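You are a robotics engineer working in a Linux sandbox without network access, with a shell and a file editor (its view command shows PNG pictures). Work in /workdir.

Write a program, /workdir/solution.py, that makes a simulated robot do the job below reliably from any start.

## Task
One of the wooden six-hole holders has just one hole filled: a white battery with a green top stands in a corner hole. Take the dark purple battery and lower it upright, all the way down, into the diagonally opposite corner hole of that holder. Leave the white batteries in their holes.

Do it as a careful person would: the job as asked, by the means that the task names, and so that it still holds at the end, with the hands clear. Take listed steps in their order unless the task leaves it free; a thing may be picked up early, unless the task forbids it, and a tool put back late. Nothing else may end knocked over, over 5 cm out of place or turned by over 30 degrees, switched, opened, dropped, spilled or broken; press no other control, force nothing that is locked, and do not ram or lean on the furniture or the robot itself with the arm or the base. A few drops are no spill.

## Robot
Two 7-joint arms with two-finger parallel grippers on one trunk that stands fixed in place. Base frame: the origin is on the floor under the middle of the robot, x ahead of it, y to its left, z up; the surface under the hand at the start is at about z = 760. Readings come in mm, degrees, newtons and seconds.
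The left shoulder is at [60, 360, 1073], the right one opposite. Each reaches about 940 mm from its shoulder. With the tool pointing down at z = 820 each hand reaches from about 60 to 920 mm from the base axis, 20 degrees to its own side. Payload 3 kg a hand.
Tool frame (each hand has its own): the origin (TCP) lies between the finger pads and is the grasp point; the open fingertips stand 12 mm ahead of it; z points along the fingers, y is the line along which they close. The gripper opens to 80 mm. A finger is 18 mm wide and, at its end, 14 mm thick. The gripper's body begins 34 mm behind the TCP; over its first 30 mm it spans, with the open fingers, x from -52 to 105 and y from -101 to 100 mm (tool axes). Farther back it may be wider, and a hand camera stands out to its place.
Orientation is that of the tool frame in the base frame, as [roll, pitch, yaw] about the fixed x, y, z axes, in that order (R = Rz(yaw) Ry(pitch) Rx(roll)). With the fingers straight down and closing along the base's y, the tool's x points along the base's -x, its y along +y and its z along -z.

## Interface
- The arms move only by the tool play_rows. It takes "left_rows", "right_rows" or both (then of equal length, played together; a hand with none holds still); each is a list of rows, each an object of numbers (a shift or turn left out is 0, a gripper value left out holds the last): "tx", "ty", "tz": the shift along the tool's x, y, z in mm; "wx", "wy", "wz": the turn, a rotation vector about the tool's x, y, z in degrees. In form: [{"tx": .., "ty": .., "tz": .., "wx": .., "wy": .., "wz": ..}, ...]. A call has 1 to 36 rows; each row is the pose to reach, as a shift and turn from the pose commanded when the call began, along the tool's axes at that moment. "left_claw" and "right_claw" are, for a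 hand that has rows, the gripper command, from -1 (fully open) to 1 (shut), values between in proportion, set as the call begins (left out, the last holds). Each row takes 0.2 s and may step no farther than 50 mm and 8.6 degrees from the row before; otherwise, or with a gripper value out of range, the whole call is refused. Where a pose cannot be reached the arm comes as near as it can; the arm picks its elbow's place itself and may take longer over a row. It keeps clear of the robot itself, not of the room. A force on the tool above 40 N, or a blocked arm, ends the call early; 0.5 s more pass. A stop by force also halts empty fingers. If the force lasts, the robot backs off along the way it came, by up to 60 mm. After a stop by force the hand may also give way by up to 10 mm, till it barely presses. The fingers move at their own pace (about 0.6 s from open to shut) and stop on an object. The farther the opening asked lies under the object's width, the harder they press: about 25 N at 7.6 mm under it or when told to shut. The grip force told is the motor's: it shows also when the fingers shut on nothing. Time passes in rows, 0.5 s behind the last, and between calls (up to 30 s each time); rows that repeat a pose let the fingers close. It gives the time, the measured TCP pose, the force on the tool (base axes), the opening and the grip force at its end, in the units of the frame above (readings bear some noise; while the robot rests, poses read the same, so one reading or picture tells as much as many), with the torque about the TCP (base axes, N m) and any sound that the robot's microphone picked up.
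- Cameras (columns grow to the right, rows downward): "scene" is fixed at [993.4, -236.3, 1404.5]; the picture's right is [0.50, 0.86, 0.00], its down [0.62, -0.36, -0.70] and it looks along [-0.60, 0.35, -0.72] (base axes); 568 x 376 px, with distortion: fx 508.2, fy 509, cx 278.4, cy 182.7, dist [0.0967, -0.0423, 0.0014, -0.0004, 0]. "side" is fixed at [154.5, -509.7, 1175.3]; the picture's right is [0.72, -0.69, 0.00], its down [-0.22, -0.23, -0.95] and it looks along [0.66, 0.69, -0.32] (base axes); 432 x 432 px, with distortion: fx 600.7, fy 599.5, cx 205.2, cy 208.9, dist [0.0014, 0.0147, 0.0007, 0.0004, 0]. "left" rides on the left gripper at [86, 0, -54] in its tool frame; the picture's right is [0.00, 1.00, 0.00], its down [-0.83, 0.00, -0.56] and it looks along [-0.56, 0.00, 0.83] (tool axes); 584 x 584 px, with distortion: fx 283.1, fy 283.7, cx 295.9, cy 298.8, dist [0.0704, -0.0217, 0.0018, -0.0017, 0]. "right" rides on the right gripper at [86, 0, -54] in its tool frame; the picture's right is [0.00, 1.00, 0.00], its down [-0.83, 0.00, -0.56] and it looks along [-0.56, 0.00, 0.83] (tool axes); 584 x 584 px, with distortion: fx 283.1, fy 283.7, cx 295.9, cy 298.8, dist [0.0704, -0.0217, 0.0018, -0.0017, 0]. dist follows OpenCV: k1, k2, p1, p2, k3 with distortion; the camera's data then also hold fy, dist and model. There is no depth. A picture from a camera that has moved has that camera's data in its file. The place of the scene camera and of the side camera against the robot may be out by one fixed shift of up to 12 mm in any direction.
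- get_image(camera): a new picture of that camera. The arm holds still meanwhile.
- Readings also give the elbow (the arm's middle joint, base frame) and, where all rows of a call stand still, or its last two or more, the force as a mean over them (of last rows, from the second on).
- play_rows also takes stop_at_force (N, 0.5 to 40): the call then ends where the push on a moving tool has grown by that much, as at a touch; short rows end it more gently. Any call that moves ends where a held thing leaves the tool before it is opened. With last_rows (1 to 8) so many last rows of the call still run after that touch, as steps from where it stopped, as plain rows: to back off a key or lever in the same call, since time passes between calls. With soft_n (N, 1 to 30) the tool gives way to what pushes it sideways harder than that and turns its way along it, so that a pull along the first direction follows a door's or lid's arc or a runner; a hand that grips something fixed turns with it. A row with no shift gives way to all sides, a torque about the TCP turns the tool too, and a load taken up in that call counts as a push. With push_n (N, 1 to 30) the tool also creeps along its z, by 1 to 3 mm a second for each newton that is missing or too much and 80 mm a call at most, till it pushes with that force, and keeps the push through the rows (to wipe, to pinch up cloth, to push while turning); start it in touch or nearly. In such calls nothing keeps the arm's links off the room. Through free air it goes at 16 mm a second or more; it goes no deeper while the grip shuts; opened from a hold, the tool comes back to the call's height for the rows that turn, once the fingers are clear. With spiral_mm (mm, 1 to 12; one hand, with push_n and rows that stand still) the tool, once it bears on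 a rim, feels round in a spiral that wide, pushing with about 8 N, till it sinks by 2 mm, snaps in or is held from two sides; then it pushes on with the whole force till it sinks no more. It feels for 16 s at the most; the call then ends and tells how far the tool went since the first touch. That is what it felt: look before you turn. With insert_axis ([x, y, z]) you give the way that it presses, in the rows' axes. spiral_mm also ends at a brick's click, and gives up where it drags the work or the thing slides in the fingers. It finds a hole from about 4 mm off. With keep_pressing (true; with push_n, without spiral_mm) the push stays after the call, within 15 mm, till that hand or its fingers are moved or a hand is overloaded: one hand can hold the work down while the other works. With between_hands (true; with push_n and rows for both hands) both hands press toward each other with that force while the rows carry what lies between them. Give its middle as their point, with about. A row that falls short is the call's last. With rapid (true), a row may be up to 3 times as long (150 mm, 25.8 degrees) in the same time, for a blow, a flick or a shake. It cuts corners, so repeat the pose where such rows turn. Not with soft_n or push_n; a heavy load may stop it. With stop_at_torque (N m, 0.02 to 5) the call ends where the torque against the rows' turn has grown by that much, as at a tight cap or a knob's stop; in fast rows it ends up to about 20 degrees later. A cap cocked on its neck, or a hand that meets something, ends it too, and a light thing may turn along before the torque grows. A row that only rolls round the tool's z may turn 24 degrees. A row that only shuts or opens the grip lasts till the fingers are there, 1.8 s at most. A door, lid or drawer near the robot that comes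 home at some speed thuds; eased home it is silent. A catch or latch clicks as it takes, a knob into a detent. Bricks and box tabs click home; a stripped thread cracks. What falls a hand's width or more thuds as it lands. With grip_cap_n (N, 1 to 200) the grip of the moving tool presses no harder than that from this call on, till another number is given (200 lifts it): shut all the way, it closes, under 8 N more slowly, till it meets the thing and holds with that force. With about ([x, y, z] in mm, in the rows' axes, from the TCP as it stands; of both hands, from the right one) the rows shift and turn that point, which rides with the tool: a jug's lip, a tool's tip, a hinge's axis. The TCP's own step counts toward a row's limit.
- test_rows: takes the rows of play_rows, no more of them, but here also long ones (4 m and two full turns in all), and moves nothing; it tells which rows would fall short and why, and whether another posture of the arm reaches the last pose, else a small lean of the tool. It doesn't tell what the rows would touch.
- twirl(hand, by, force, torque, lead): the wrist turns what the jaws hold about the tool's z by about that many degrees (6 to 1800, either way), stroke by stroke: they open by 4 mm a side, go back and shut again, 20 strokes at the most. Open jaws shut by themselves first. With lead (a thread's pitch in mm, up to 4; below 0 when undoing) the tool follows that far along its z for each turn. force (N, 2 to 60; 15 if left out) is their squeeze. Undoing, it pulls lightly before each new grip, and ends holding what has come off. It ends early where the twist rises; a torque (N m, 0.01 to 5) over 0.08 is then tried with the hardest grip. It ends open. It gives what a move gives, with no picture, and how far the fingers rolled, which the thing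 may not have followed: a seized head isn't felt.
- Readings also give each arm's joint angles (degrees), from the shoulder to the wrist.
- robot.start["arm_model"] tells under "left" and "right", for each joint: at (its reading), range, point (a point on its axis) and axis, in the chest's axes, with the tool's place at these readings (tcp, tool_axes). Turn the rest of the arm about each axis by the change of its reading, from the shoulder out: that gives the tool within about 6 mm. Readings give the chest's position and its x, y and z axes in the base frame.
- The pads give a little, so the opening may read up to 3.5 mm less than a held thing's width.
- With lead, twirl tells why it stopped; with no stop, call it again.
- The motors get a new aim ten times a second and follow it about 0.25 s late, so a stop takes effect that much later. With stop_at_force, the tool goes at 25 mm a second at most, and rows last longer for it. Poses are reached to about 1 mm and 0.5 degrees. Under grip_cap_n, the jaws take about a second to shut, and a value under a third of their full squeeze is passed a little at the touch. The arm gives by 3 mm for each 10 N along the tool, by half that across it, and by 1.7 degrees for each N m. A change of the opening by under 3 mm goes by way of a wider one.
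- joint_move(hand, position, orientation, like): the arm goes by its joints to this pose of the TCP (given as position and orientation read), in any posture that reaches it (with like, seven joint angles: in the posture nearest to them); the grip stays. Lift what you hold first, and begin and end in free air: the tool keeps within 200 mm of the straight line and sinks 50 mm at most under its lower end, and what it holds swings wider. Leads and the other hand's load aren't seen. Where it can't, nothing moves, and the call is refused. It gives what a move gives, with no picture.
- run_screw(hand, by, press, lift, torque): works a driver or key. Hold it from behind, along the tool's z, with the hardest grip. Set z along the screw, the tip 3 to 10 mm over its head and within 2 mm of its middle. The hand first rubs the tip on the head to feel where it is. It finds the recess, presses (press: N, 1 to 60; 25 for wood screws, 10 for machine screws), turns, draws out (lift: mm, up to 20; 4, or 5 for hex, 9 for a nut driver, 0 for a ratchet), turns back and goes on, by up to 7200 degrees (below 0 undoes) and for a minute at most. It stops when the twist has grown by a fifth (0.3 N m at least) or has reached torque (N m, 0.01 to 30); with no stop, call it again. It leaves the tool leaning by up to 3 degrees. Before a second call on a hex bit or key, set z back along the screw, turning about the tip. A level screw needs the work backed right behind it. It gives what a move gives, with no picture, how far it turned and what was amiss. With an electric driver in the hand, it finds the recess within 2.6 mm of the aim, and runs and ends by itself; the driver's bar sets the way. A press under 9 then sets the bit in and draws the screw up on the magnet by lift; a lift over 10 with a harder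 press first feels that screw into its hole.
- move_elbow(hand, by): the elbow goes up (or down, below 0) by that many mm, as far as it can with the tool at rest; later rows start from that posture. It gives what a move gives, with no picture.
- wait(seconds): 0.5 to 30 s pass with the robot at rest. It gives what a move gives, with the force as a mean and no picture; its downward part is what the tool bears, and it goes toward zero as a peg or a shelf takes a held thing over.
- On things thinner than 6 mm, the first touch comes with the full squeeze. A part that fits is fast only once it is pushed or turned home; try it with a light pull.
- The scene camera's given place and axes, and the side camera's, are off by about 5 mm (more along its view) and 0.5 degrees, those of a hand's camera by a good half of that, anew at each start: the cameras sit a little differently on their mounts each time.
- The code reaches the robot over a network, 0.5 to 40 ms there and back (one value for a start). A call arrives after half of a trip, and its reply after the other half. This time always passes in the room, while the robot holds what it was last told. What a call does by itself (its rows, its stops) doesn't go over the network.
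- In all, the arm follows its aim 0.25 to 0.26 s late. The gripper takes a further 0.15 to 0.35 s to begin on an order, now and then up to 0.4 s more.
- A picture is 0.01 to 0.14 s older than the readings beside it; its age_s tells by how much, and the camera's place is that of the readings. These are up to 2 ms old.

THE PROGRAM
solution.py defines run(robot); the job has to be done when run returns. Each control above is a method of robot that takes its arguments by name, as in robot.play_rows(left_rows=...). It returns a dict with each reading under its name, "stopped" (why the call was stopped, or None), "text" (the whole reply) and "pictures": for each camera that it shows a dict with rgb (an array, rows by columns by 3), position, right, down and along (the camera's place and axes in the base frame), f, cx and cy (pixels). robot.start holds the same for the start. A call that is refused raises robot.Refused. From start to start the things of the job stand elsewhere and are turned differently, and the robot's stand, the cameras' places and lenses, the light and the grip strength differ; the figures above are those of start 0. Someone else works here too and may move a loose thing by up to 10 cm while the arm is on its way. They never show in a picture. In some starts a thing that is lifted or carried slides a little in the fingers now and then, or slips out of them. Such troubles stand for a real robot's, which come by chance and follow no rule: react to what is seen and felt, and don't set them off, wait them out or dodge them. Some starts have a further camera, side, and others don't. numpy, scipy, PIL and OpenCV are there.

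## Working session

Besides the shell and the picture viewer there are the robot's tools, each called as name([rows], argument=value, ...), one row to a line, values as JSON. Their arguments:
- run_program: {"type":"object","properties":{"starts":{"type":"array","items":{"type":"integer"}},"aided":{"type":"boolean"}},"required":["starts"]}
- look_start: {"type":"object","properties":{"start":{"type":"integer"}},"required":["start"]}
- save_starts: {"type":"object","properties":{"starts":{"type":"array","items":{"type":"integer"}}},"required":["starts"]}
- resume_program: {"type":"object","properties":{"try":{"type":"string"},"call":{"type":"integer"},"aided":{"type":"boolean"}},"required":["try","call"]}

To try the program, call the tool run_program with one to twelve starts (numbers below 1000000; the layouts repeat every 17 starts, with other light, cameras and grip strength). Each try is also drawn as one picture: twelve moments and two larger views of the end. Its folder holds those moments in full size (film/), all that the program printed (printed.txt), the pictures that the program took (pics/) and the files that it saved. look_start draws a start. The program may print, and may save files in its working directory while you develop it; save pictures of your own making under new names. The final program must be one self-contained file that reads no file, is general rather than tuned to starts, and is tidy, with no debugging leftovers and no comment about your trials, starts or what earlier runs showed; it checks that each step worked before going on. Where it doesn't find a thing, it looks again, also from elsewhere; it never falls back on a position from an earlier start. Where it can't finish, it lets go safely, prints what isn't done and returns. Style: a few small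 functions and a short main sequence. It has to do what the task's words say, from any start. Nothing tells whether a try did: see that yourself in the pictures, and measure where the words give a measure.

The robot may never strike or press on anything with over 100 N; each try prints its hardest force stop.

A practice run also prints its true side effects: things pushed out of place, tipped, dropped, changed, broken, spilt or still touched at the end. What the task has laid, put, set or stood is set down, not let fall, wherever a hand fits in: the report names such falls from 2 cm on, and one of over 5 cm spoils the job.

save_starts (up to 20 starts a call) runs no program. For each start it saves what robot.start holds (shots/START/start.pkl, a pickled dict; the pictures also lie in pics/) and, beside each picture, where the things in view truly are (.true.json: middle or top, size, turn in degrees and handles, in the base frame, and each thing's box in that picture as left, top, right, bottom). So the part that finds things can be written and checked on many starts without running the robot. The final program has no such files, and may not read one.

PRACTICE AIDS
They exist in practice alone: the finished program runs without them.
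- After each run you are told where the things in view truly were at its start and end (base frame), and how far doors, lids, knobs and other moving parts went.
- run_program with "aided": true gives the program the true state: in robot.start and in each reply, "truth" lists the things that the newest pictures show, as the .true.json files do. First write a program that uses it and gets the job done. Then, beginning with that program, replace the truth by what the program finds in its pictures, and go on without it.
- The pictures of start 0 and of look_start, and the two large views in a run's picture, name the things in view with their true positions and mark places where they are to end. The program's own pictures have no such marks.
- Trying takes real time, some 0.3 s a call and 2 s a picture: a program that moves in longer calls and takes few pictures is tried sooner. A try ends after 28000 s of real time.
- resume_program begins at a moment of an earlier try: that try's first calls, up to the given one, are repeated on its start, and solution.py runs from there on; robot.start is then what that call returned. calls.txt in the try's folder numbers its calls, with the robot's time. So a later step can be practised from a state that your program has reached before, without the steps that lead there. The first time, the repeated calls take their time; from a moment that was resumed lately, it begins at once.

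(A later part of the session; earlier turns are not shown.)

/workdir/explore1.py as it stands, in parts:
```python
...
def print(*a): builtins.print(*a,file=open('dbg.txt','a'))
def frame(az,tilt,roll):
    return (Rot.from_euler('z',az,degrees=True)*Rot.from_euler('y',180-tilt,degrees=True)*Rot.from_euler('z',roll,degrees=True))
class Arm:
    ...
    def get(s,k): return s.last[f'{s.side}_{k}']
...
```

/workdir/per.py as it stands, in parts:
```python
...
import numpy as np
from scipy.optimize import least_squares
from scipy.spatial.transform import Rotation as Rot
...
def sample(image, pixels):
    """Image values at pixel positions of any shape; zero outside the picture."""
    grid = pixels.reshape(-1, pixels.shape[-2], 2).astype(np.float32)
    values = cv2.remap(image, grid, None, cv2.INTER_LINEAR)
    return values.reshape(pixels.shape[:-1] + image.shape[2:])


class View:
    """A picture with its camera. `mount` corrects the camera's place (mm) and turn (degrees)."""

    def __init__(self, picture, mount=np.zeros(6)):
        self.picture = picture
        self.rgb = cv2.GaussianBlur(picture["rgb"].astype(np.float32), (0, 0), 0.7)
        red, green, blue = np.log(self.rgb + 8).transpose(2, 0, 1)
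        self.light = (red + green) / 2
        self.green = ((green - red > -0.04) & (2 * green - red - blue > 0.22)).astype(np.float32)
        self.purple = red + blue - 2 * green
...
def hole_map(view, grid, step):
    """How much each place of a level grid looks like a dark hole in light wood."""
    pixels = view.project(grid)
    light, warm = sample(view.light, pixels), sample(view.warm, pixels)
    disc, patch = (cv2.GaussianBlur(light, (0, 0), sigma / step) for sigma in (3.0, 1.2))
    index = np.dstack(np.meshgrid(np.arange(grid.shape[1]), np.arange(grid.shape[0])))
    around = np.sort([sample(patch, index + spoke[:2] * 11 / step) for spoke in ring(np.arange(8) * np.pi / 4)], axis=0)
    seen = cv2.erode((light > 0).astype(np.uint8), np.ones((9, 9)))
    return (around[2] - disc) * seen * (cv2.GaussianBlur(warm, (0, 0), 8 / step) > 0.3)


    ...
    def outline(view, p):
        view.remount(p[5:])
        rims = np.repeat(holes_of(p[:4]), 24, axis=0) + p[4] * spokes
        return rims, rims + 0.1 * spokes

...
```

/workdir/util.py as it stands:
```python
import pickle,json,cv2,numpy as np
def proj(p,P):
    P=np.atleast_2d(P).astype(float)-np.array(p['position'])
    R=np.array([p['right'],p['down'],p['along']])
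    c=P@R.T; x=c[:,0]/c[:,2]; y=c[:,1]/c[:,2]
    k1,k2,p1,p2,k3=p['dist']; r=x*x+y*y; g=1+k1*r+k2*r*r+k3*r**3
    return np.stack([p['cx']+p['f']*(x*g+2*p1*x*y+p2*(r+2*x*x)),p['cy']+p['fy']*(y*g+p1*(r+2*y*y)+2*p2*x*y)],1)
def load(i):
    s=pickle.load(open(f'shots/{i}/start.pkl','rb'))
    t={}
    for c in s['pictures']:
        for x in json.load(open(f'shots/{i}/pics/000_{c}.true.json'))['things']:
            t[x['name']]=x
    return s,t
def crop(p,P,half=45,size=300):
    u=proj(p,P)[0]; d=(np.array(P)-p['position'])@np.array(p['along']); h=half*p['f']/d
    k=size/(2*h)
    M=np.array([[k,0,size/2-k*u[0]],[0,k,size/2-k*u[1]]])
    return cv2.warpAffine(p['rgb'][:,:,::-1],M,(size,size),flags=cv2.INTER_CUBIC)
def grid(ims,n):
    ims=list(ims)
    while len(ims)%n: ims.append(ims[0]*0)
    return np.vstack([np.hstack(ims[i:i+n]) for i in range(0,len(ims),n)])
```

View /workdir/v/c.png

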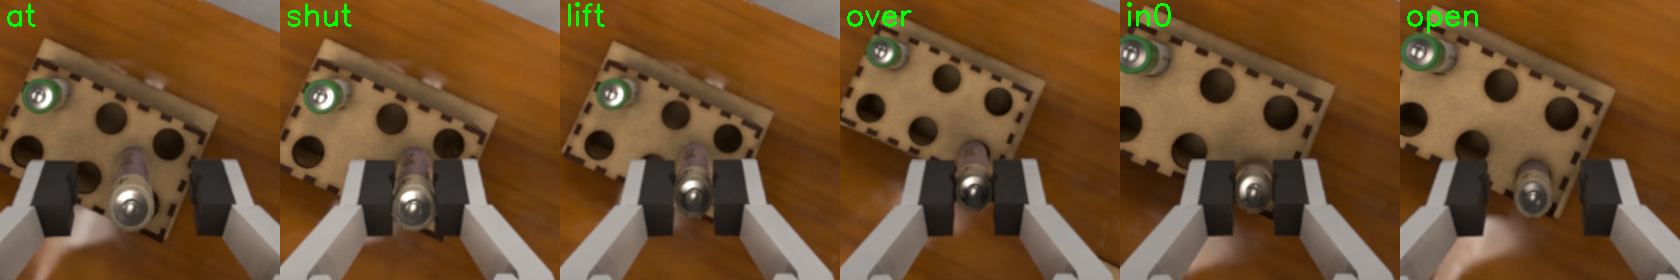

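```bash
cd /workdir; cat > solution.py <<'E'
"""Lower the purple battery into the corner hole diagonally opposite the green-topped one.

A hand camera circles the holder, which also calibrates that camera. The battery is gripped near
its top, lined up with the hole by sight, lowered under a force limit and checked once released.
Lengths are in mm, in the base frame.
"""
from typing import NamedTuple

import cv2
import numpy as np
from scipy.optimize import least_squares
from scipy.spatial.transform import Rotation as Rot

UP = np.array([0.0, 0.0, 1.0])
TABLE_Z = 760.0

HOLDER_HEIGHT = 30.0
HOLDER_HALF_SIZE = np.array([45.0, 30.0])
HOLE_GRID = np.array([[x, y, 0.0] for y in (-15, 15) for x in (-30, 0, 30)])
HOLE_RADIUS = 7.7
HOLE_DEPTH = 27.0

BATTERY_LENGTH = 50.5
BATTERY_RADIUS = 7.1
SLEEVE_LENGTH = 38.0
SEATED_HEIGHT = BATTERY_LENGTH - HOLE_DEPTH

WRIST_REACH = 709.0
WRIST_BEHIND_TCP = 207.0
WRIST_BESIDE_TCP = 88.0
FINGERTIP_AHEAD = 12.0
FINGER_HALF_WIDTH = 9.0
FINGER_THICKNESS = 14.0
FULL_OPENING = 80.0
GRIP_OPENING = 28.0

CARRY_CLEARANCE = 12.0
HOVER_CLEARANCE = 3.0
ATTEMPTS = 8


class Setback(Exception):
    """A step did not work out, so the scene has to be looked at afresh."""


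def unit(vectors):
    return vectors / np.linalg.norm(vectors, axis=-1, keepdims=True)


def ring(count):
    """Level unit vectors spread evenly round a circle."""
    angles = np.arange(count) * 2 * np.pi / count
    return np.stack([np.cos(angles), np.sin(angles), np.zeros(count)], axis=-1)


def square_to(axis, toward):
    """The unit vector at right angles to `axis` that comes nearest to `toward`."""
    return unit(toward - (toward @ axis) * axis + 1e-9)


class Holder(NamedTuple):
    centre: np.ndarray  # of the top face
    yaw: float
    green: int  # index of the hole with the green-topped battery

    @property
    def holes(self):
        return self.centre + Rot.from_euler("z", self.yaw).apply(HOLE_GRID)

    @property
    def goal(self):
        return self.holes[5 - self.green]

    def hides(self, points):
        """Which points lie inside the holder's box."""
        local = Rot.from_euler("z", -self.yaw).apply(points - self.centre)
        return (abs(local[:, :2]) < HOLDER_HALF_SIZE).all(axis=1) & (local[:, 2] < -1.5)


class Battery(NamedTuple):
    foot: np.ndarray
    axis: np.ndarray

    def at(self, heights):
        return self.foot + np.multiply.outer(heights, self.axis)

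    @property
    def lean(self):
        return np.degrees(np.arccos(np.clip(self.axis[2], -1, 1)))


# ---------------------------------------------------------------- pictures

def sample(image, pixels):
    """Image values at an array of pixel positions; zero outside the picture."""
    grid = pixels.reshape(-1, pixels.shape[-2], 2).astype(np.float32)
    return cv2.remap(image, grid, None, cv2.INTER_LINEAR).reshape(pixels.shape[:-1] + image.shape[2:])


class View:
    """A picture with its camera. `mount` corrects the camera's place (mm) and turn (degrees)."""

    def __init__(self, picture, mount=(0,) * 6):
        self.picture = picture
        self.rgb = cv2.GaussianBlur(picture["rgb"].astype(np.float32), (0, 0), 0.7)
        red, green, blue = np.log(self.rgb + 8).transpose(2, 0, 1)
        self.dark = -(red + green) / 2
        self.warm = red - blue
        self.purple = red + blue - 2 * green
        self.green = ((green - red > -0.04) & (self.purple < -0.22)).astype(np.float32)
        self.remount(mount)

    def remount(self, mount):
        axes = np.array([self.picture[name] for name in ("right", "down", "along")], float).T
        self.origin = self.picture["position"] + axes @ mount[:3]
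        self.axes = axes @ Rot.from_rotvec(mount[3:], degrees=True).as_matrix()
        return self

    def project(self, points):
        camera = self.picture
        local = (points - self.origin) @ self.axes
        x, y = np.moveaxis(np.clip(local[..., :2] / np.maximum(local[..., 2:], 1), -1.6, 1.6), -1, 0)
        k1, k2, p1, p2, k3 = camera.get("dist", np.zeros(5))
        r2 = x * x + y * y
        gain = 1 + r2 * (k1 + r2 * (k2 + r2 * k3))
        u = x * gain + 2 * p1 * x * y + p2 * (r2 + 2 * x * x)
        v = y * gain + 2 * p2 * x * y + p1 * (r2 + 2 * y * y)
        return np.stack([camera["cx"] + camera["f"] * u, camera["cy"] + camera.get("fy", camera["f"]) * v], axis=-1)

    def pixels_per_mm(self, point):
        return self.picture["f"] / max((point - self.origin) @ self.axes[:, 2], 40)

    def sleeve_mask(self, wood):
        """Pixels coloured like the purple sleeve, judged against the holder's wood."""
        purple, warm = self.purple - wood[0], self.warm - wood[1]
        mask = (purple > 0.3) & (warm > -1.0) & (warm < -0.15)
        return cv2.morphologyEx(mask.astype(np.uint8), cv2.MORPH_OPEN, np.ones((3, 3)))


def find_edges(view, points, outward, reach, level):
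    """Search across an outline for the colour edge at which the map `level` falls.

    Gives the pixels found, the search directions and which of them are valid."""
    pixels = view.project(points)
    normals = unit(view.project(points + 0.1 * outward) - pixels + 1e-9)
    reach = max(reach * view.pixels_per_mm(points[0]), 1.5)
    steps = np.arange(-reach - 2, reach + 2.01, 0.25)
    lines = pixels[:, None] + steps[:, None] * normals[:, None]
    rgb, values = sample(view.rgb, lines), sample(level, lines)
    fall = values[:, :-16] - values[:, 16:]
    contrast = np.linalg.norm(rgb[:, 10:-6] - rgb[:, 6:-10], axis=2)
    best = np.argmax(contrast * (fall > 0.6 * fall.max(axis=1, keepdims=True)), axis=1)[:, None]
    weight = np.maximum(contrast - 0.7 * np.take_along_axis(contrast, best, 1), 0)
    weight *= abs(np.arange(contrast.shape[1]) - best) <= 6
    offsets = weight @ steps[8:-8] / (weight.sum(axis=1) + 1e-9)
    valid = (fall.max(axis=1) > 0.12) & (rgb.sum(axis=2).min(axis=1) > 0)
    return pixels + offsets[:, None] * normals, normals, valid


def fit_outline(views, outline, spread, level):
    """Find the changes, about `spread` in size, that lay `outline(view, changes)` on edges.

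    Gives the changes and the share of the outline that then meets an edge."""
    def misses(changes):
        return np.concatenate([((view.project(outline(view, changes)[0]) - found) * normals).sum(axis=1)[valid]
                               for view, (found, normals, valid) in zip(views, edges)])

    changes = np.zeros(len(spread))
    for reach in (4.0, 2.5, 1.5, 1.0):
        edges = [find_edges(view, *outline(view, changes), reach, getattr(view, level)) for view in views]
        changes = least_squares(lambda c: np.r_[misses(c), c / spread], changes, x_scale=spread,
                                loss=lambda z: robust_loss(z, len(spread)), f_scale=0.45 * reach, max_nfev=20).x
    return changes, np.sum(abs(misses(changes)) < 1.2) / sum(len(valid) for _, _, valid in edges)


def robust_loss(squares, priors):
    """Cauchy loss with its derivatives; the last `priors` terms stay quadratic."""
    loss = np.array([np.log1p(squares), 1 / (1 + squares), -1 / (1 + squares) ** 2])
    loss[:, -priors:] = squares[-priors:], np.ones(priors), np.zeros(priors)
    return loss


# ---------------------------------------------------------------- the holder

def hole_map(view, grid, step):
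    """How much each place of a level grid looks like a dark hole in light wood."""
    pixels = view.project(grid)
    dark, warm = sample(view.dark, pixels), sample(view.warm, pixels)
    disc, patch = (cv2.GaussianBlur(dark, (0, 0), sigma / step) for sigma in (3.0, 1.2))
    index = np.dstack(np.meshgrid(np.arange(grid.shape[1]), np.arange(grid.shape[0])))
    around = np.sort([sample(patch, index + spoke[:2] * 11 / step) for spoke in ring(8)], axis=0)
    seen = cv2.erode((dark < 0).astype(np.uint8), np.ones((9, 9)))
    return (disc - around[-3]) * seen * (cv2.GaussianBlur(warm, (0, 0), 8 / step) > 0.3)


def green_tops(view, holes):
    """For each hole, how surely (0 to 1) a green-topped battery stands in it."""
    cap = np.concatenate([6 * ring(12) + UP * (SEATED_HEIGHT - below) for below in (1, 6)])
    return np.clip(4 * sample(view.green, view.project(holes[:, None] + cap)).mean(axis=1), 0, 1)


def grids_through(spots):
    """Every placing of the hole grid that has two neighbouring holes on two of the spots."""
    for first, second in np.argwhere(abs(np.linalg.norm(spots[:, None] - spots, axis=2) - 30) < 4):
        dx, dy, _ = spots[second] - spots[first]
        middle, yaw = (spots[first] + spots[second]) / 2, np.arctan2(dy, dx)
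        for along, across, turn in (15, 15, 0), (-15, 15, 0), (0, 0, np.pi / 2), (0, 30, np.pi / 2):
            yield Holder(middle + Rot.from_euler("z", yaw).apply([along, across, 0]), yaw + turn, 0)


def detect_holder(view, centre, span, step=1.5):
    """The holder within `span` of `centre` whose only green top is in a corner, or None."""
    xs, ys = (np.arange(middle - half, middle + half, step) for middle, half in zip(centre, span))
    grid = np.stack(np.broadcast_arrays(xs[None], ys[:, None], centre[2]), axis=-1)
    dark = hole_map(view, grid, step)
    peaks = (dark == cv2.dilate(dark, np.ones((9, 9)))) & (dark > 0.2)
    spots = grid[peaks][np.argsort(-dark[peaks])[:80]]
    empty = np.clip(cv2.dilate(dark, np.ones((3, 3))) / 0.45, 0, 1)
    rated = []
    for holder in grids_through(spots):
        green = green_tops(view, holder.holes)
        score = np.maximum(sample(empty, (holder.holes - grid[0, 0])[:, :2] / step), green).sum()
        if score > 4.5:
            rated.append((score, holder, green))
    rated.sort(key=lambda entry: -entry[0])
    for rank, (_, holder, green) in enumerate(rated):
        outranked = any(np.linalg.norm(holder.centre - other.centre) < 60 for _, other, _ in rated[:rank])
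        corner = int(np.argmax(green))
        if not outranked and (green > 0.6).sum() == 1 and corner not in (1, 4):
            return Holder(holder.centre, holder.yaw + np.pi * (corner > 2), min(corner, 5 - corner))
    return None


def refine_holder(view, holder, height_spread=1e-3):
    """The holder fitted to its hole rims in one view, or None if they are not there."""
    spokes = np.tile(ring(24), (6, 1))

    def changed(changes):
        return Holder(holder.centre + changes[:3], holder.yaw + changes[3], holder.green)

    def rims(_, changes):
        return np.repeat(changed(changes).holes, 24, axis=0) + (HOLE_RADIUS + changes[4]) * spokes, spokes

    changes, share = fit_outline([view], rims, np.array([10, 10, height_spread, 0.2, 0.3]), "dark")
    return changed(changes) if share > 0.36 else None


def calibrate(views, sightings, mount):
    """The holder and the camera mount that explain all sightings, and the worst miss in pixels."""
    seen = [view.project(sighting.holes) for view, sighting in zip(views, sightings)]

    def misses(p):
        holes = Holder(p[:3], p[3], 0).holes
        return np.ravel([view.remount(p[4:]).project(holes) - pixels for view, pixels in zip(views, seen)])

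    last = sightings[-1]
    p = least_squares(lambda p: np.r_[misses(p), p[4:7] / 10, p[7:] / 0.8], np.r_[last.centre, last.yaw, mount]).x
    return Holder(p[:3], p[3], last.green), p[4:], abs(misses(p)).max()


def wood_colour(views, holder):
    """The purpleness and warmth of the holder's top, as a reference for the colour cast."""
    holes = holder.holes
    between = (holes[[0, 1, 3, 4, 0, 1, 2]] + holes[[1, 2, 4, 5, 3, 4, 5]]) / 2
    return [np.median([sample(getattr(view, level), view.project(between)) for view in views])
            for level in ("purple", "warm")]


# ---------------------------------------------------------------- the battery

def sleeve_overlap(view, mask, battery, holder):
    """How well (0 to 1) the battery's visible sleeve would cover the purple pixels near it."""
    heights = np.linspace(0, SLEEVE_LENGTH, 39)
    heights = heights[~holder.hides(battery.at(heights))]
    if len(heights) == 0:
        return 0.0
    front = square_to(battery.axis, view.origin - battery.foot)
    rim = BATTERY_RADIUS * ring(16) @ [front, np.cross(battery.axis, front), battery.axis]
    hidden_end = (SLEEVE_LENGTH, BATTERY_LENGTH) if (view.origin - battery.foot) @ battery.axis > 0 else (0, 0)
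    drawn = np.zeros_like(mask)
    for ends, value in (heights[[0, -1]], 1), (hidden_end, 0):
        corners = view.project(battery.at(np.array(ends))[:, None] + rim).reshape(-1, 2)
        cv2.fillConvexPoly(drawn, cv2.convexHull(np.int32(corners * 16)), value, shift=4)
    return cv2.countNonZero(drawn & mask) / max(cv2.countNonZero(drawn | mask), 1)


def best_battery(views, wood, holder, candidates):
    """The candidate that best covers the purple in the views, with its mean overlap."""
    middle = np.mean([battery.at(SLEEVE_LENGTH / 2) for battery in candidates], axis=0)
    overlaps = 0
    for view in views:
        near = np.zeros(view.dark.shape, np.uint8)
        cv2.circle(near, np.int32(view.project(middle)).tolist(), int(35 * view.pixels_per_mm(middle)), 1, -1)
        mask = view.sleeve_mask(wood) & near
        overlaps += np.array([sleeve_overlap(view, mask, battery, holder) for battery in candidates]) / len(views)
    return candidates[int(np.argmax(overlaps))], overlaps.max()


def refine_battery(views, battery, holder, spread):
    """The battery fitted to its sleeve's edges. `spread`: sideways mm, lengthways mm, degrees."""
    first = square_to(battery.axis, views[-1].origin - battery.foot)
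    basis = np.array([first, np.cross(battery.axis, first), battery.axis])
    turns = np.linspace(-1.2, 1.2, 13)
    angles = np.r_[turns, turns, np.full(12, np.pi / 2), np.full(12, -np.pi / 2)]
    heights = np.r_[np.zeros(13), np.full(13, SLEEVE_LENGTH), np.tile(np.linspace(2, SLEEVE_LENGTH - 2, 12), 2)]
    ends = np.r_[np.full(13, -1), np.ones(13), np.zeros(24)]
    shown = ~holder.hides(battery.at(heights))

    def changed(changes):
        axis = unit(battery.axis + np.radians(changes[3:]) @ basis[:2])
        return Battery(battery.at(SLEEVE_LENGTH) + changes[:3] @ basis - SLEEVE_LENGTH * axis, axis)

    def sleeve(view, changes):
        guess = changed(changes)
        sight = view.origin - guess.foot
        front = square_to(guess.axis, sight)
        seen = angles * np.arccos(min(BATTERY_RADIUS / (sight @ front), 0.9)) / (np.pi / 2)
        spokes = np.outer(np.cos(seen), front) + np.outer(np.sin(seen), np.cross(guess.axis, front))
        across = np.sign(sight @ guess.axis) * -ends + (ends == 0)
        return (guess.at(heights) + BATTERY_RADIUS * spokes)[shown], (spokes * across[:, None])[shown]

    changes, share = fit_outline(views, sleeve, np.array(spread, float)[[0, 0, 1, 2, 2]], "purple")
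    return changed(changes), share


def sleeve_middle(views, wood, holder, step=3.0):
    """The middle of the place round the holder that looks purple from the most sides, or None."""
    flat, heights = np.arange(-190, 190, step), np.arange(3 - HOLDER_HEIGHT, SLEEVE_LENGTH, step)
    grid = holder.centre + np.stack(np.meshgrid(flat, flat, heights, indexing="ij"), axis=-1)
    votes = sum(sample(view.sleeve_mask(wood), view.project(grid)) for view in views)
    for needed in range(len(views), 1, -1):
        labels, _ = label(votes >= needed)
        sizes = np.bincount(labels.ravel())[1:]
        if sizes.size and sizes.max() >= 12:
            return grid[labels == 1 + np.argmax(sizes)].mean(axis=0)
    return None


def locate_battery(views, wood, holder):
    """The purple battery, standing, lying or in a hole, from views from several sides, or None."""
    middle = sleeve_middle(views, wood, holder)
    if middle is None:
        return None
    axes = [UP] + [unit(spoke + UP * rise) for rise in (0, 0.5, 1.7) for spoke in ring(24)]
    candidates = [Battery(middle - axis * SLEEVE_LENGTH / 2, axis) for axis in axes]
    candidates += [Battery(np.r_[middle[:2], holder.centre[2] - below], UP) for below in (0, HOLE_DEPTH, HOLDER_HEIGHT)]
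    battery, _ = best_battery(views, wood, holder, candidates)
    battery, _ = refine_battery(views, battery, holder, (5, 5, 1 if battery.lean < 1 else 10))
    return battery if best_battery(views, wood, holder, [battery])[1] > 0.3 else None
E
sed -i 's/^from scipy.optimize/from scipy.ndimage import label\nfrom scipy.optimize/' solution.py; cp solution.py per.py
cat > t2.py <<'E'
from util import *
from per import *
import sys,time
np.set_printoptions(suppress=True,precision=2,linewidth=200)
for run,h in (('004_start0',[680,-25]),('004_start14',[862,-25])):
    L=pickle.load(open(f'runs/{run}/log.pkl','rb'))
    V=[View(list(r['pictures'].values())[0]) for _,r,_ in L]
    t0=time.time()
    S=[detect_holder(v,(h[0],h[1],790),(150,150)) for v in V[:4]]
    S=[refine_holder(v,s,10) for v,s in zip(V,S)]
    H,mount,miss=calibrate(V[:4],S,np.zeros(6))
    print(H.goal,np.degrees(H.yaw),H.green,mount,miss,time.time()-t0)
    for v in V: v.remount(mount)
    wood=wood_colour(V[:4],H); print(wood,sleeve_middle(V[:4],wood,H))
    B=locate_battery(V[:4],wood,H); print(B,B.lean,best_battery(V[:4],wood,H,[B])[1],time.time()-t0)
    print(refine_battery(V[:4],B,H,(5,5,5)))
    for k in range(4,12):
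        tag,r,last=L[k]; tr=[x for x in r['truth'] if x['name']=='alkaline battery'][0]
        g=Battery(np.array(tr['centre'])-UP*25.25,UP)
        c=[Battery(g.foot+UP*d,UP) for d in np.arange(-12,12,1.5)]
        b,o=best_battery([V[k]],wood,H,c); b2,sh=refine_battery([V[k]],b,H,(1,5,1.5)); h2=refine_holder(V[k],H)
        print(tag,g.foot,b.foot[2],o.round(2),b2.foot,b2.lean.round(1),round(sh,2),b2.foot-last['right_position'],h2 and (h2.goal-H.goal)[:2])
E
python3 t2.py
```

```text
[680.38 -25.47 789.43] 90.1074098157289 2 [ 3.06  1.04 -1.42 -0.12  0.29 -0.28] 0.2691318214140779 0.611464262008667
[np.float32(-0.112329945), np.float32(0.72258973)] [698.11 -14.65 805.36]
Battery(foot=array([696.44, -12.87, 790.68]), axis=array([-0.  ,  0.01,  1.  ])) 0.3740361379455747 0.3603126208531511 2.0032122135162354
(Battery(foot=array([696.45, -12.89, 790.66]), axis=array([-0.  ,  0.01,  1.  ])), np.float64(0.805))
pre [696.   -13.   790.75] 790.75 0.68 [696.59 -12.71 791.12] 1.0 0.92 [  1.89   0.09 -78.28] [-0.21 -0.05]
at [696.   -13.   790.75] 790.75 0.8 [696.8  -12.27 790.8 ] 1.6 0.92 [ -0.1    0.13 -44.9 ] [0.12 0.47]
shut [696.   -13.   790.75] 790.75 0.83 [697.02 -12.22 790.94] 1.8 0.84 [  1.42   0.68 -43.46] [0.11 0.43]
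lift [698.   -12.   802.75] 802.75 0.83 [698.6  -12.12 803.27] 1.1 0.84 [  1.5    0.68 -42.93] [0.11 0.22]
over [681.   -25.   803.75] 805.25 0.84 [681.86 -24.4  805.02] 1.7 0.84 [  2.16   0.6  -42.78] [-0.14  0.28]
down [681.   -24.   789.75] 791.25 0.82 [682.59 -23.78 791.18] 2.0 0.78 [  2.19   0.92 -43.12] [-0.03  0.39]
open [681.   -25.   762.75] 764.25 0.65 [681.34 -25.22 764.92] 0.0 0.71 [  1.74   0.38 -69.08] [-0.11  0.09]
end [681.   -25.   762.75] 762.75 0.39 [680.91 -24.92 764.19] 0.2 0.57 [   0.81    0.48 -139.61] [0.03 0.  ]
[862.05 -25.09 789.73] 90.07197629206718 2 [ 0.75  1.2   5.91  0.02  0.2  -0.25] 0.1074238028580794 0.7690122127532959
[np.float32(-0.17760277), np.float32(0.61172175)] [878.79 -12.3  802.61]
Battery(foot=array([877.92, -12.61, 791.21]), axis=array([0.01, 0.01, 1.  ])) 0.8934341979660251 0.4229949599102901 2.0134685039520264
(Battery(foot=array([877.84, -12.68, 791.21]), axis=array([0.01, 0.02, 1.  ])), np.float64(0.7))
pre [878.   -13.   790.75] 778.75 0.0 [876.31 -13.3  784.88] 0.4 0.55 [ -1.39   0.1  -84.72] [ 0.04 -0.12]
at [878.   -13.   790.75] 792.25 0.34 [878.07 -12.52 791.31] 1.0 0.58 [  0.17   0.78 -43.49] [-0.18 -0.26]
shut [878.   -13.   790.75] 790.75 0.36 [878.54 -12.76 791.9 ] 1.0 0.52 [  0.54   0.44 -43.  ] [ 0.14 -0.39]
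lift [878.   -13.   803.75] 803.75 0.41 [877.83 -12.37 802.96] 1.2 0.48 [ -0.17   0.63 -44.94] [-0.12 -0.04]
over [862.   -25.   802.75] 804.25 0.23 [862.41 -24.76 804.85] 1.0 0.72 [  0.61   0.44 -42.25] [-0.15 -0.12]
down [862.   -25.   762.75] 759.75 0.25 [861.68 -25.29 763.18] 0.0 0.26 [ -0.12  -0.39 -44.22] [-0.04 -0.23]
open [862.   -25.   762.75] 762.75 0.29 [861.92 -25.27 764.35] 0.1 0.33 [  0.22  -0.37 -43.05] [-0.23 -0.45]
end [862.   -25.   762.75] 750.75 0.0 [860.99 -25.59 756.19] 0.1 0.38 [  -1.21   -0.29 -121.41] [ 0.12 -0.3 ]
```

```bash
cd /workdir; python3 - <<'E'
s=open('per.py').read()
s=s.replace("SLEEVE_LENGTH = 38.0\n","SLEEVE_START = 1.0\nSLEEVE_END = 39.5\n")
a=s.index("def sleeve_overlap"); b=s.index("def refine_battery")
s=s[:a]+'''def draw_sleeve(view, battery, holder):
    """The pixels that the battery's purple sleeve would cover."""
    drawn = np.zeros(view.dark.shape, np.uint8)
    heights = np.linspace(SLEEVE_START, SLEEVE_END, 39)
    heights = heights[~holder.hides(battery.at(heights))]
    if len(heights) == 0:
        return drawn
    sight = view.origin - battery.foot
    front = square_to(battery.axis, sight)
    rim = BATTERY_RADIUS * ring(16) @ [front, np.cross(battery.axis, front), battery.axis]
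    near_end = (SLEEVE_END, BATTERY_LENGTH) if sight @ battery.axis > 0 else (0, SLEEVE_START)
    for ends, value in (heights[[0, -1]], 1), (np.array(near_end), 0):
        corners = view.project(battery.at(ends)[:, None] + rim).reshape(-1, 2)
        cv2.fillConvexPoly(drawn, cv2.convexHull(np.int32(corners * 16)), value, shift=4)
    return drawn


def best_battery(views, wood, holder, candidates):
    """The candidate whose sleeve best covers the purple in the views, and that overlap (0 to 1)."""
    middle = np.mean([battery.at(SLEEVE_END / 2) for battery in candidates], axis=0)
    both, either = np.zeros(len(candidates)), np.ones(len(candidates))
    for view in views:
        near = np.zeros(view.dark.shape, np.uint8)
        cv2.circle(near, np.int32(view.project(middle)).tolist(), int(35 * view.pixels_per_mm(middle)), 1, -1)
        mask = view.sleeve_mask(wood) & near
        for index, battery in enumerate(candidates):
            drawn = draw_sleeve(view, battery, holder)
            both[index] += cv2.countNonZero(drawn & mask)
            either[index] += cv2.countNonZero(drawn | mask)
    return candidates[int(np.argmax(both / either))], np.max(both / either)


'''+s[b:]
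s=s.replace("np.r_[np.zeros(13), np.full(13, SLEEVE_LENGTH), np.tile(np.linspace(2, SLEEVE_LENGTH - 2, 12), 2)]","np.r_[np.repeat([SLEEVE_START, SLEEVE_END], 13), np.tile(np.linspace(3, SLEEVE_END - 2, 12), 2)]")
s=s.replace("SLEEVE_LENGTH","SLEEVE_END")
s=s.replace("    return changed(changes), share\n","    return changed(changes)\n").replace("changes, share = fit_outline(views, sleeve","changes, _ = fit_outline(views, sleeve").replace("battery, _ = refine_battery","battery = refine_battery")
s=s.replace("(purple > 0.3)","(purple > 0.26)")
s+='''

def top_in_place(view, wood, battery):
    """Whether the battery's metal top shows where it is expected."""
    disc = battery.at(BATTERY_LENGTH) + np.concatenate([1.5 * ring(6), 4 * ring(12)])
    return np.mean(sample(view.warm, view.project(disc)) < wood[1] - 0.15) > 0.7


# ---------------------------------------------------------------- the arm

def orientation(angles):
    """The tool turned to (heading, tilt outward from straight down, roll about the fingers)."""
    return Rot.from_euler("ZYZ", [angles[0], 180 - angles[1], angles[2]], degrees=True)


class Arm:
    """One arm with its gripper and camera; it keeps track of the pose last commanded."""

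    def __init__(self, robot, side):
        model = robot.start["arm_model"][side]
        self.robot, self.side, self.reply = robot, side, robot.start
        self.shoulder = np.add(model["point"][0], robot.start["chest position"])
        self.roll_way = -np.sign(np.dot(model["axis"][6], model["tool_axes"][2]))
        self.position, self.rotation = self.measured()
        self.angles = np.zeros(3)
        self.mount = np.zeros(6)
        self.held = None  # the battery in tool axes

    def reading(self, name):
        return self.reply[f"{self.side}_{name}"]

    def measured(self):
        return np.array(self.reading("position")), Rot.from_euler("xyz", self.reading("orientation"), degrees=True)

    def look(self):
        return View(self.robot.get_image(camera=self.side)["pictures"][self.side], self.mount)

    def play(self, rows, **options):
        self.reply = self.robot.play_rows(**{f"{self.side}_rows": rows}, **options)
        return self.reply["stopped"]

    def move(self, position, angles=None, step=30.0, **options):
        """Go in a straight line, `step` mm a row. True if nothing stopped the move."""
        angles = self.angles if angles is None else np.array(angles, float)
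        slack = (orientation(self.angles).inv() * self.rotation).as_rotvec(degrees=True)
        turn = abs(angles - self.angles).sum() + np.linalg.norm(slack)
        count = int(max(np.linalg.norm(position - self.position) / step, turn / 7)) + 1
        path = [(self.position + t * (position - self.position), self.angles + t * (angles - self.angles), (1 - t) * slack)
                for t in np.r_[1:count + 1, count] / count]
        for first in range(0, len(path), 36):
            if not self.follow(path[first:first + 36], options):
                return False
        return True

    def follow(self, path, options):
        poses = [(position, orientation(angles) * Rot.from_rotvec(slack, degrees=True)) for position, angles, slack in path]
        back = self.rotation.inv()
        rows = [np.r_[back.apply(position - self.position), (back * rotation).as_rotvec(degrees=True)]
                for position, rotation in poses]
        stopped = self.play([dict(zip(("tx", "ty", "tz", "wx", "wy", "wz"), row.tolist())) for row in rows], **options)
        position, rotation = self.measured()
        gaps = [np.linalg.norm(position - p) + np.degrees((rotation.inv() * r).magnitude()) for p, r in poses]
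        if not stopped and gaps[-1] < 4:
            (self.position, self.rotation), self.angles = poses[-1], path[-1][1]
            return True
        self.position, self.rotation, self.angles = position, rotation, path[int(np.argmin(gaps))][1]
        return False

    def shift(self, offset, **options):
        return self.move(self.position + offset, **options)

    def open_to(self, width):
        self.play([{"tz": 0.0}] * 6, **{f"{self.side}_claw": 1 - 2 * width / FULL_OPENING})

    def grips(self):
        return abs(self.reading("grip_width") - 2 * BATTERY_RADIUS) < 4.5

    def heading_to(self, point):
        return np.degrees(np.arctan2(point[1] - self.shoulder[1], point[0] - self.shoulder[0]))

    def can_reach(self, position, angles):
        fingers = orientation(angles).apply(UP)
        span = position - WRIST_BEHIND_TCP * fingers - self.shoulder
        return np.linalg.norm(span - WRIST_BESIDE_TCP * square_to(fingers, span)) < WRIST_REACH

    def hover(self, position, angles):
        """Go as near to a pose in free air as the arm's reach allows."""
        inward = square_to(UP, self.shoulder - position)
        places = [position + back * inward for back in range(0, 500, 5)]
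        if not self.move(next((p for p in places if self.can_reach(p, angles)), places[-1]), angles):
            raise Setback("the arm did not get to its viewpoint")

    def park(self):
        if self.position[2] < TABLE_Z + 140:
            self.shift(UP * (TABLE_Z + 140 - self.position[2]), step=15)
        self.move(np.array([self.shoulder[0] + 420, self.shoulder[1], TABLE_Z + 290]), (0, 0, 0))

    def take_hold(self, battery):
        position, rotation = self.measured()
        self.held = Battery(rotation.inv().apply(battery.foot - position), rotation.inv().apply(battery.axis))

    def carried(self):
        """Where the held battery is now, unless it has moved in the fingers."""
        position, rotation = self.measured()
        return Battery(position + rotation.apply(self.held.foot), rotation.apply(self.held.axis))


# ---------------------------------------------------------------- looking

def spot_holder(pictures):
    """The holder's rough place in any of the pictures, or None."""
    for rise in 0, 40, -40:
        for name in sorted(pictures):
            holder = detect_holder(View(pictures[name]), (650, 0, TABLE_Z + HOLDER_HEIGHT + rise), (450, 750))
            if holder:
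                return holder
    return None


def search_holder(robot, arms):
    """Look for the holder with the fixed cameras, then with each hand from several places."""
    for arm in arms:
        arm.park()
    holder = spot_holder({name: robot.get_image(camera=name)["pictures"][name]
                          for name in robot.start["pictures"] if name not in ("left", "right")})
    for arm in arms:
        for ahead, aside in (560, 0.4), (680, 0.3), (640, 1.0), (380, 0.5):
            if holder:
                return holder
            arm.hover(np.array([ahead, aside * arm.shoulder[1], TABLE_Z + 240]), (0, 0, 0))
            holder = spot_holder({arm.side: arm.look().picture})
        arm.park()
    if not holder:
        raise Setback("the holder with one green-topped battery is not in sight")
    return holder


def circle_holder(arm, holder, distance):
    """Views of the holder from four sides, each with the holder as seen in it (or None)."""
    stations = [(0, 0), (15, 60), (15, 120), (10, 180)]
    for tilt, roll in stations[::-1] if abs(arm.angles[2]) > 90 else stations:
        angles = (arm.heading_to(holder.centre), tilt, roll * arm.roll_way)
        camera_side = square_to(UP, orientation(angles).apply([1, 0, 0]))
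        arm.hover(holder.centre + distance * (0.4 * camera_side + UP), angles)
        view = arm.look()
        sighting = detect_holder(view, holder.centre, (170, 170))
        sighting = sighting and refine_holder(view, sighting, height_spread=10)
        holder = sighting or holder
        yield view, sighting


def survey(arm, holder):
    """Calibrate the hand camera on the holder. Gives the holder, its wood's colour and the battery."""
    for distance in 100, 130, 190:
        views, sightings = zip(*circle_holder(arm, holder, distance))
        seen = [(view, sighting) for view, sighting in zip(views, sightings) if sighting]
        if not seen:
            break
        holder = seen[-1][1]
        if len(seen) < 3:
            continue
        fitted, mount, miss = calibrate(*zip(*seen), arm.mount)
        if miss > 1.2:
            continue
        holder, arm.mount = fitted, mount
        views = [view.remount(mount) for view in views]
        wood = wood_colour(views, holder)
        battery = locate_battery(views, wood, holder)
        if battery:
            return holder, wood, battery
    raise Setback("the holder and the purple battery were not both seen clearly")


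def watch_held(arm, holder, wood):
    """Look at the holder and at the battery in the fingers, in which it may have slid or swung."""
    view = arm.look()
    moved = refine_holder(view, holder)
    if not moved or np.linalg.norm(moved.centre - holder.centre) > 3:
        found = detect_holder(view, holder.centre, (150, 150))
        moved = found and refine_holder(view, found) or moved
    if not arm.grips() or not moved:
        raise Setback("the holder is out of sight" if arm.grips() else "the battery slipped out")
    expected, closing = arm.carried(), arm.rotation.apply([0, 1, 0])
    candidates = []
    for swing in 0, -5, 5, -10, 10, -20, 20:
        turn = Rot.from_rotvec(swing * closing, degrees=True)
        foot, axis = arm.position + turn.apply(expected.foot - arm.position), turn.apply(expected.axis)
        candidates += [Battery(foot - slide * axis, axis) for slide in range(-4, 20, 2)]
    battery, overlap = best_battery([view], wood, moved, candidates)
    if overlap < best_battery([view], wood, moved, [expected])[1] + 0.08:
        battery = expected
    battery = refine_battery([view], battery, moved, (0.6, 4, 1.5))
    arm.take_hold(battery)
    return moved, battery


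# ---------------------------------------------------------------- handling

def fingertip_drop(tilt):
    """How far the lowest corner of a fingertip lies below the TCP."""
    return FINGERTIP_AHEAD * np.cos(np.radians(tilt)) + FINGER_HALF_WIDTH * abs(np.sin(np.radians(tilt)))


def finger_room(grip, angles, holder):
    """The gap between the open fingers and the green-topped battery."""
    green = holder.holes[holder.green] + UP * SEATED_HEIGHT
    along, across, _ = abs(Rot.from_euler("z", -angles[0], degrees=True).apply(green - grip))
    beside = np.hypot(max(along - FINGER_HALF_WIDTH, 0), max(across - GRIP_OPENING / 2 - FINGER_THICKNESS, 0))
    return max(beside - BATTERY_RADIUS, grip[2] - fingertip_drop(angles[1]) - green[2])


def plan_grip(arm, holder, battery):
    """The least tilted grip near the battery's top that reaches both it and the goal."""
    for swivel in 0, 20, 40, 60:
        for tilt in range(0, 50, 2):
            angles = (arm.heading_to(battery.foot) + swivel * arm.roll_way, tilt, 180 * arm.roll_way)
            height = HOLE_DEPTH + fingertip_drop(tilt) + 3
            grip = battery.at(height)
            if arm.can_reach(grip, angles) and arm.can_reach(holder.goal + UP * (height - HOLE_DEPTH), angles):
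                if finger_room(grip, angles, holder) > 2:
                    return grip, angles
                break
    raise Setback("there is no way to grip the battery and reach the goal")


def pick(arm, holder, wood, battery):
    """Grip the standing battery, making sure on the way in that it is still there."""
    grip, angles = plan_grip(arm, holder, battery)
    arm.open_to(GRIP_OPENING)
    arm.hover(np.r_[grip[:2], arm.position[2]], angles)
    arm.move(grip + UP * 30, step=15)
    if not top_in_place(arm.look(), wood, battery):
        raise Setback("the battery is no longer where it was")
    if not arm.move(grip, step=5, stop_at_force=4):
        raise Setback("the fingers met something on the way down")
    if not top_in_place(arm.look(), wood, battery):
        raise Setback("the battery is not between the fingers")
    arm.open_to(0)
    if not arm.grips():
        raise Setback("the fingers did not close on the battery")
    arm.take_hold(battery)
    arm.held.foot[1] = 0


def carry_height(battery, holder):
    """How high above the holder the battery's foot has to travel to the goal."""
    way = np.linspace(battery.foot, holder.goal, 30) - holder.holes[holder.green]
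    passes_green = np.hypot(way[:, 0], way[:, 1]).min() < 2 * BATTERY_RADIUS + 6
    return CARRY_CLEARANCE + SEATED_HEIGHT * passes_green


def line_up(arm, holder, wood):
    """Bring the battery's foot upright just over the goal, looking after every move."""
    battery, nudges = arm.carried(), 0
    for _ in range(16):
        offset, angles = holder.goal - battery.foot, arm.angles.copy()
        gap, height = np.hypot(*offset[:2]), -offset[2]
        swing = np.degrees(np.arcsin(battery.axis @ square_to(UP, arm.rotation.apply([1, 0, 0]))))
        wanted = carry_height(battery, holder) if gap > 4 or abs(swing) > 3 else HOVER_CLEARANCE
        if height < wanted / 2:
            offset = UP * (wanted - height)
        elif abs(swing) > 3:
            angles[1] += swing
            offset = (arm.rotation.as_matrix() - orientation(angles).as_matrix()) @ arm.held.foot
        elif gap > 4:
            offset[2] = max(wanted - height, 0)
        elif height > wanted + 3 or (gap > 0.5 and nudges < 4):
            offset[2], nudges = wanted - height, nudges + 1
        else:
            return holder
        arm.move(arm.position + offset, angles, step=4, stop_at_force=5)
        holder, battery = watch_held(arm, holder, wood)
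    raise Setback("the battery could not be lined up with the hole")


def lower(arm, holder, wood):
    """Lower the battery to the bottom of the goal; from the rim, back off and aim again."""
    for touches in range(10):
        holder = line_up(arm, holder, wood)
        arm.shift(0.2 * touches * ring(5)[2 * touches % 5] * (touches > 1))
        bottom = holder.goal[2] - HOLE_DEPTH
        arm.shift(UP * (bottom - 3 - arm.carried().foot[2]), step=1.25, stop_at_force=4)
        if not arm.grips():
            raise Setback("the battery slipped out")
        if arm.carried().foot[2] < holder.goal[2] - 5:
            if arm.carried().foot[2] > bottom + 2:
                arm.shift(UP * (bottom - 2 - arm.carried().foot[2]), step=1.25, stop_at_force=10)
            arm.held = None
            return
        holder, _ = watch_held(arm, holder, wood)
    raise Setback("the battery would not enter the hole")


def let_go(arm):
    """Set down whatever is still held, open the fingers and rise clear."""
    if arm.held and arm.grips():
        arm.shift(UP * (TABLE_Z - 5 - arm.carried().foot[2]), step=1.5, stop_at_force=4)
    arm.held = None
    arm.open_to(GRIP_OPENING)
    arm.shift(UP * max(TABLE_Z + 130 - arm.position[2], 0), step=10)
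    arm.open_to(FULL_OPENING)


def is_seated(battery, holder):
    offset = battery.foot - (holder.goal - UP * HOLE_DEPTH)
    return np.hypot(*offset[:2]) < 4 and offset[2] < 3 and battery.lean < 6


def run(robot):
    arms = [Arm(robot, side) for side in ("left", "right")]
    holder, arm = spot_holder(robot.start["pictures"]), arms[0]
    for attempts_left in reversed(range(ATTEMPTS + 1)):
        try:
            rough, holder = holder or search_holder(robot, arms), None
            arm, idle = sorted(arms, key=lambda each: np.linalg.norm(rough.goal - each.shoulder))
            idle.park()
            holder, wood, battery = survey(arm, rough)
            if is_seated(battery, holder):
                print("Done: the purple battery is seated in the corner opposite the green-topped one.")
                break
            if attempts_left:
                pick(arm, holder, wood, battery)
                lower(arm, holder, wood)
        except (Setback, robot.Refused) as setback:
            print(f"Setback: {setback}.")
        let_go(arm)
    else:
        print("Not done: the purple battery is not seated in its hole.")
    arm.park()
'''
open('core.py','w').write(s)
E
cat > dbg.py <<'E'


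# ======== debug wrapper
import pickle as _pk
np.set_printoptions(suppress=True, precision=2, linewidth=200)
_log=[]; _T={}
def _p(*a): print(*a,file=open('dbg.txt','a'))
def _f(x):
    if isinstance(x,Holder): return f"H(goal{x.goal} yaw{np.degrees(x.yaw):.1f})"
    if isinstance(x,Battery): return f"B({x.foot} ax{x.axis} lean{x.lean:.1f})"
    if isinstance(x,(tuple,list)): return '('+' '.join(map(_f,x))+')'
    if isinstance(x,(float,np.floating)): return f'{x:.2f}'
    return str(x)
def _wrap(name):
    f=globals()[name]
    def g(*a,**k):
        try: r=f(*a,**k)
        except Setback as e:
            _p(name,'SETBACK',e); raise
        _p(name,_f(r)); return r
    globals()[name]=g
for _n in ('spot_holder','calibrate','survey','watch_held','plan_grip','top_in_place','best_battery','lower','locate_battery'): _wrap(_n)
class _R:
    def __init__(s,r): s.r=r; s.start=r.start; s.Refused=r.Refused; s.last=r.start
    def play_rows(s,**k):
        side='left' if 'left_rows' in k else 'right'
        r=s.last=s.r.play_rows(**k); g=lambda n:r[side+'_'+n]
        _p('  mv',side[0],r['t'],g('position'),g('orientation'),'F',g('force'),'w',g('grip_width'),g('gripper_force'),k.get('stop_at_force',''),(r['stopped'] or '')[:75])
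        return r
    def get_image(s,camera):
        r=s.r.get_image(camera=camera)
        t={x['name']:x for x in r.get('truth',[])}
        _log.append((camera,r['pictures'][camera],t,{k:v for k,v in s.last.items() if k not in('pictures','arm_model')}))
        b=t.get('alkaline battery'); h=t.get('wooden battery holder front right hole')
        _p('  pic',len(_log)-1,camera,*(['TRUE',b['centre'],b['tilt']] if b else []),*([h['top']] if h else []))
        return r
_run=run
def run(robot):
    try: _run(_R(robot))
    finally: _pk.dump(_log,open('log.pkl','wb'))
E
cat core.py dbg.py > solution.py; python3 -c "import solution"
```

```text
(no output)
```

run_program(starts=[1,5], aided=true)

```text
start 1: the program ran to its end; ended at 65 s after 44 calls; force stops 0; side effects: none; picture: runs/007_start1/film.png
truly, at the start (base frame, mm): alkaline battery middle [840.0, -13.0, 816.0], turned -90.0 degrees; wooden battery holder front right hole top [824.0, -25.0, 763.0], turned -90.0 degrees; torch head middle [490.0, -300.0, 821.0], turned -90.0 degrees; torch button middle [478.0, -300.0, 786.0], slid to -0.0 (shut 0.0, open 2.0); pocket torch middle [490.0, -300.0, 785.0], turned -90.0 degrees; first label left end middle [567.0, 198.0, 760.0], turned to -0.0 degrees (shut -150.0, open 150.0); fourth label right end middle [527.0, -201.0, 760.0], turned to -0.0 degrees (shut -150.0, open 150.0); rechargeable battery middle [490.0, -380.0, 788.0], turned 10.0 degrees; charger fourth spring contact middle [628.0, 405.0, 793.0], slid to -0.0 (shut 0.0, open 4.0); tester button middle [511.0, 295.0, 781.0], slid to -0.0 (shut 0.0, open 2.0); paper label middle [567.0, 176.0, 760.0], turned -90.0 degrees; paper label middle [527.0, -178.0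, 760.0], turned -90.0 degrees; charger start button middle [594.0, 405.0, 787.0], slid to -0.0 (shut 0.0, open 2.0); first label right end middle [567.0, 154.0, 760.0], turned to -0.0 degrees (shut -150.0, open 150.0); fourth label left end middle [527.0, -156.0, 760.0], turned to -0.0 degrees (shut -150.0, open 150.0); battery tester middle [515.0, 315.0, 777.0], turned -90.0 degrees
truly, at the end (base frame, mm): alkaline battery middle [823.0, -26.0, 788.0], turned -90.0 degrees; wooden battery holder front right hole top [824.0, -25.0, 763.0], turned -90.0 degrees; torch head middle [490.0, -300.0, 821.0], turned -90.0 degrees; rechargeable battery middle [490.0, -380.0, 788.0], turned 10.0 degrees; rechargeable battery middle [490.0, -410.0, 788.0], turned 80.0 degrees; torch button middle [478.0, -300.0, 786.0], slid to -0.0 (shut 0.0, open 2.0); rechargeable battery middle [490.0, -440.0, 788.0], turned 150.0 degrees; tester button middle [511.0, 295.0, 781.0], slid to -0.0 (shut 0.0, open 2.0); pocket torch middle [490.0, -300.0, 785.0], turned -90.0 degrees; battery tester middle [515.0, 315.0, 777.0], turned -90.0 degrees; zinc carbon battery middle [495.0, 408.0, 770.0], turned 90.0 degrees; rechargeables rack middle [505.0, -410.0, 775.0], turned -90.0 degrees; small wooden box middle [495.0, 430.0, 776.0], turned -90.0 degrees; zinc carbon battery middle [495.0, 430.0, 770.0], turned -90.0 degrees; charger start button middle [594.0, 405.0, 787.0], slid to -0.0 (shut 0.0, open 2.0); recycling tub lid middle [510.0, 560.0, 841.0], turned -90.0 degrees
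truly, parts that move: torch button slides from 0 (shut) to 2 (open) mm: -0 at the start, -0 to -0 on the way, -0 at the end; first label left end turns from -150 (shut) to 150 (open) degrees: -0 at the start, -0 to -0 on the way, -0 at the end; fourth label right end turns from -150 (shut) to 150 (open) degrees: -0 at the start, -0 to -0 on the way, -0 at the end; charger fourth spring contact slides from 0 (shut) to 4 (open) mm: -0 at the start, -0 to -0 on the way, -0 at the end; tester button slides from 0 (shut) to 2 (open) mm: -0 at the start, -0 to -0 on the way, -0 at the end; charger start button slides from 0 (shut) to 2 (open) mm: -0 at the start, -0 to -0 on the way, -0 at the end; first label right end turns from -150 (shut) to 150 (open) degrees: -0 at the start, -0 to -0 on the way, -0 at the end; fourth label left end turns from -150 (shut) to 150 (open) degrees: -0 at the start, -0 to -0 on the way, -0 at the end
Done: the purple battery is seated in the corner opposite the green-topped one.

start 5: the program ran to its end; ended at 85 s after 52 calls; force stops 0; side effects: none; picture: runs/007_start5/film.png
truly, at the start (base frame, mm): alkaline battery middle [728.0, 206.0, 816.0], turned -90.0 degrees; wooden battery holder front right hole top [712.0, 194.0, 763.0], turned -90.0 degrees; recycling tub lid middle [510.0, 610.0, 841.0], turned -90.0 degrees; square wooden frame middle [724.0, -123.0, 761.0], turned -90.0 degrees; charger start button middle [594.0, 455.0, 787.0], slid to -0.0 (shut 0.0, open 2.0); tester first spring contact middle [501.0, 385.0, 787.0], slid to -0.0 (shut 0.0, open 4.0); torch head middle [490.0, -250.0, 821.0], turned -90.0 degrees; zinc carbon battery middle [495.0, 458.0, 770.0], turned 90.0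 degrees; small wooden box middle [495.0, 480.0, 776.0], turned -90.0 degrees; zinc carbon battery middle [495.0, 480.0, 770.0], turned -90.0 degrees; zinc carbon battery middle [495.0, 502.0, 770.0], turned -90.0 degrees; paper label middle [527.0, -128.0, 760.0], turned -90.0 degrees; fourth label left end middle [527.0, -106.0, 760.0], turned to -0.0 degrees (shut -150.0, open 150.0); fourth label right end middle [527.0, -151.0, 760.0], turned to -0.0 degrees (shut -150.0, open 150.0); tester button middle [511.0, 345.0, 781.0], slid to -0.0 (shut 0.0, open 2.0); battery tester middle [515.0, 365.0, 777.0], turned -90.0 degrees
truly, at the end (base frame, mm): alkaline battery middle [711.0, 195.0, 788.0], turned -94.0 degrees; wooden battery holder front right hole top [711.0, 194.0, 763.0], turned -90.0 degrees; torch head middle [490.0, -250.0, 821.0], turned -90.0 degrees; rechargeable battery middle [490.0, -360.0, 788.0], turned 80.0 degrees; rechargeable battery middle [490.0, -330.0, 788.0], turned 10.0 degrees; rechargeable battery middle [490.0, -390.0, 788.0], turned 150.0 degrees; tester first spring contact middle [501.0, 385.0, 787.0], slid to -0.0 (shut 0.0, open 4.0); tester button middle [511.0, 345.0, 781.0], slid to -0.0 (shut 0.0, open 2.0); rechargeables rack middle [505.0, -360.0, 775.0], turned -90.0 degrees; battery tester middle [515.0, 365.0, 777.0], turned -90.0 degrees; torch button middle [478.0, -250.0, 786.0], slid to -0.0 (shut 0.0, open 2.0); pocket torch middle [490.0, -250.0, 785.0], turned -90.0 degrees; charger start button middle [594.0, 455.0, 787.0], slid to -0.0 (shut 0.0, open 2.0); small wooden box middle [495.0, 480.0, 776.0], turned -90.0 degrees; motor switch middle [655.0, -434.0, 795.0], turned to -0.0 degrees (shut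 0.0, open 34.0); charger third spring contact middle [628.0, 485.0, 793.0], slid to -0.0 (shut 0.0, open 4.0)
truly, parts that move: charger start button slides from 0 (shut) to 2 (open) mm: -0 at the start, -0 to -0 on the way, -0 at the end; tester first spring contact slides from 0 (shut) to 4 (open) mm: -0 at the start, -0 to -0 on the way, -0 at the end; fourth label left end turns from -150 (shut) to 150 (open) degrees: -0 at the start, -0 to -0 on the way, -0 at the end; fourth label right end turns from -150 (shut) to 150 (open) degrees: -0 at the start, -0 to -0 on the way, -0 at the end; tester button slides from 0 (shut) to 2 (open) mm: -0 at the start, -0 to -0 on the way, -0 at the end; first label left end turns from -150 (shut) to 150 (open) degrees: -0 at the start, -0 to -0 on the way, -0 at the end; first label right end turns from -150 (shut) to 150 (open) degrees: -0 at the start, -0 to -0 on the way, -0 at the end; second label left end turns from -150 (shut) to 150 (open) degrees: -0 at the start, -0 to -0 on the way, -0 at the end
Setback: the arm did not get to its viewpoint.
Done: the purple battery is seated in the corner opposite the green-topped one.
```

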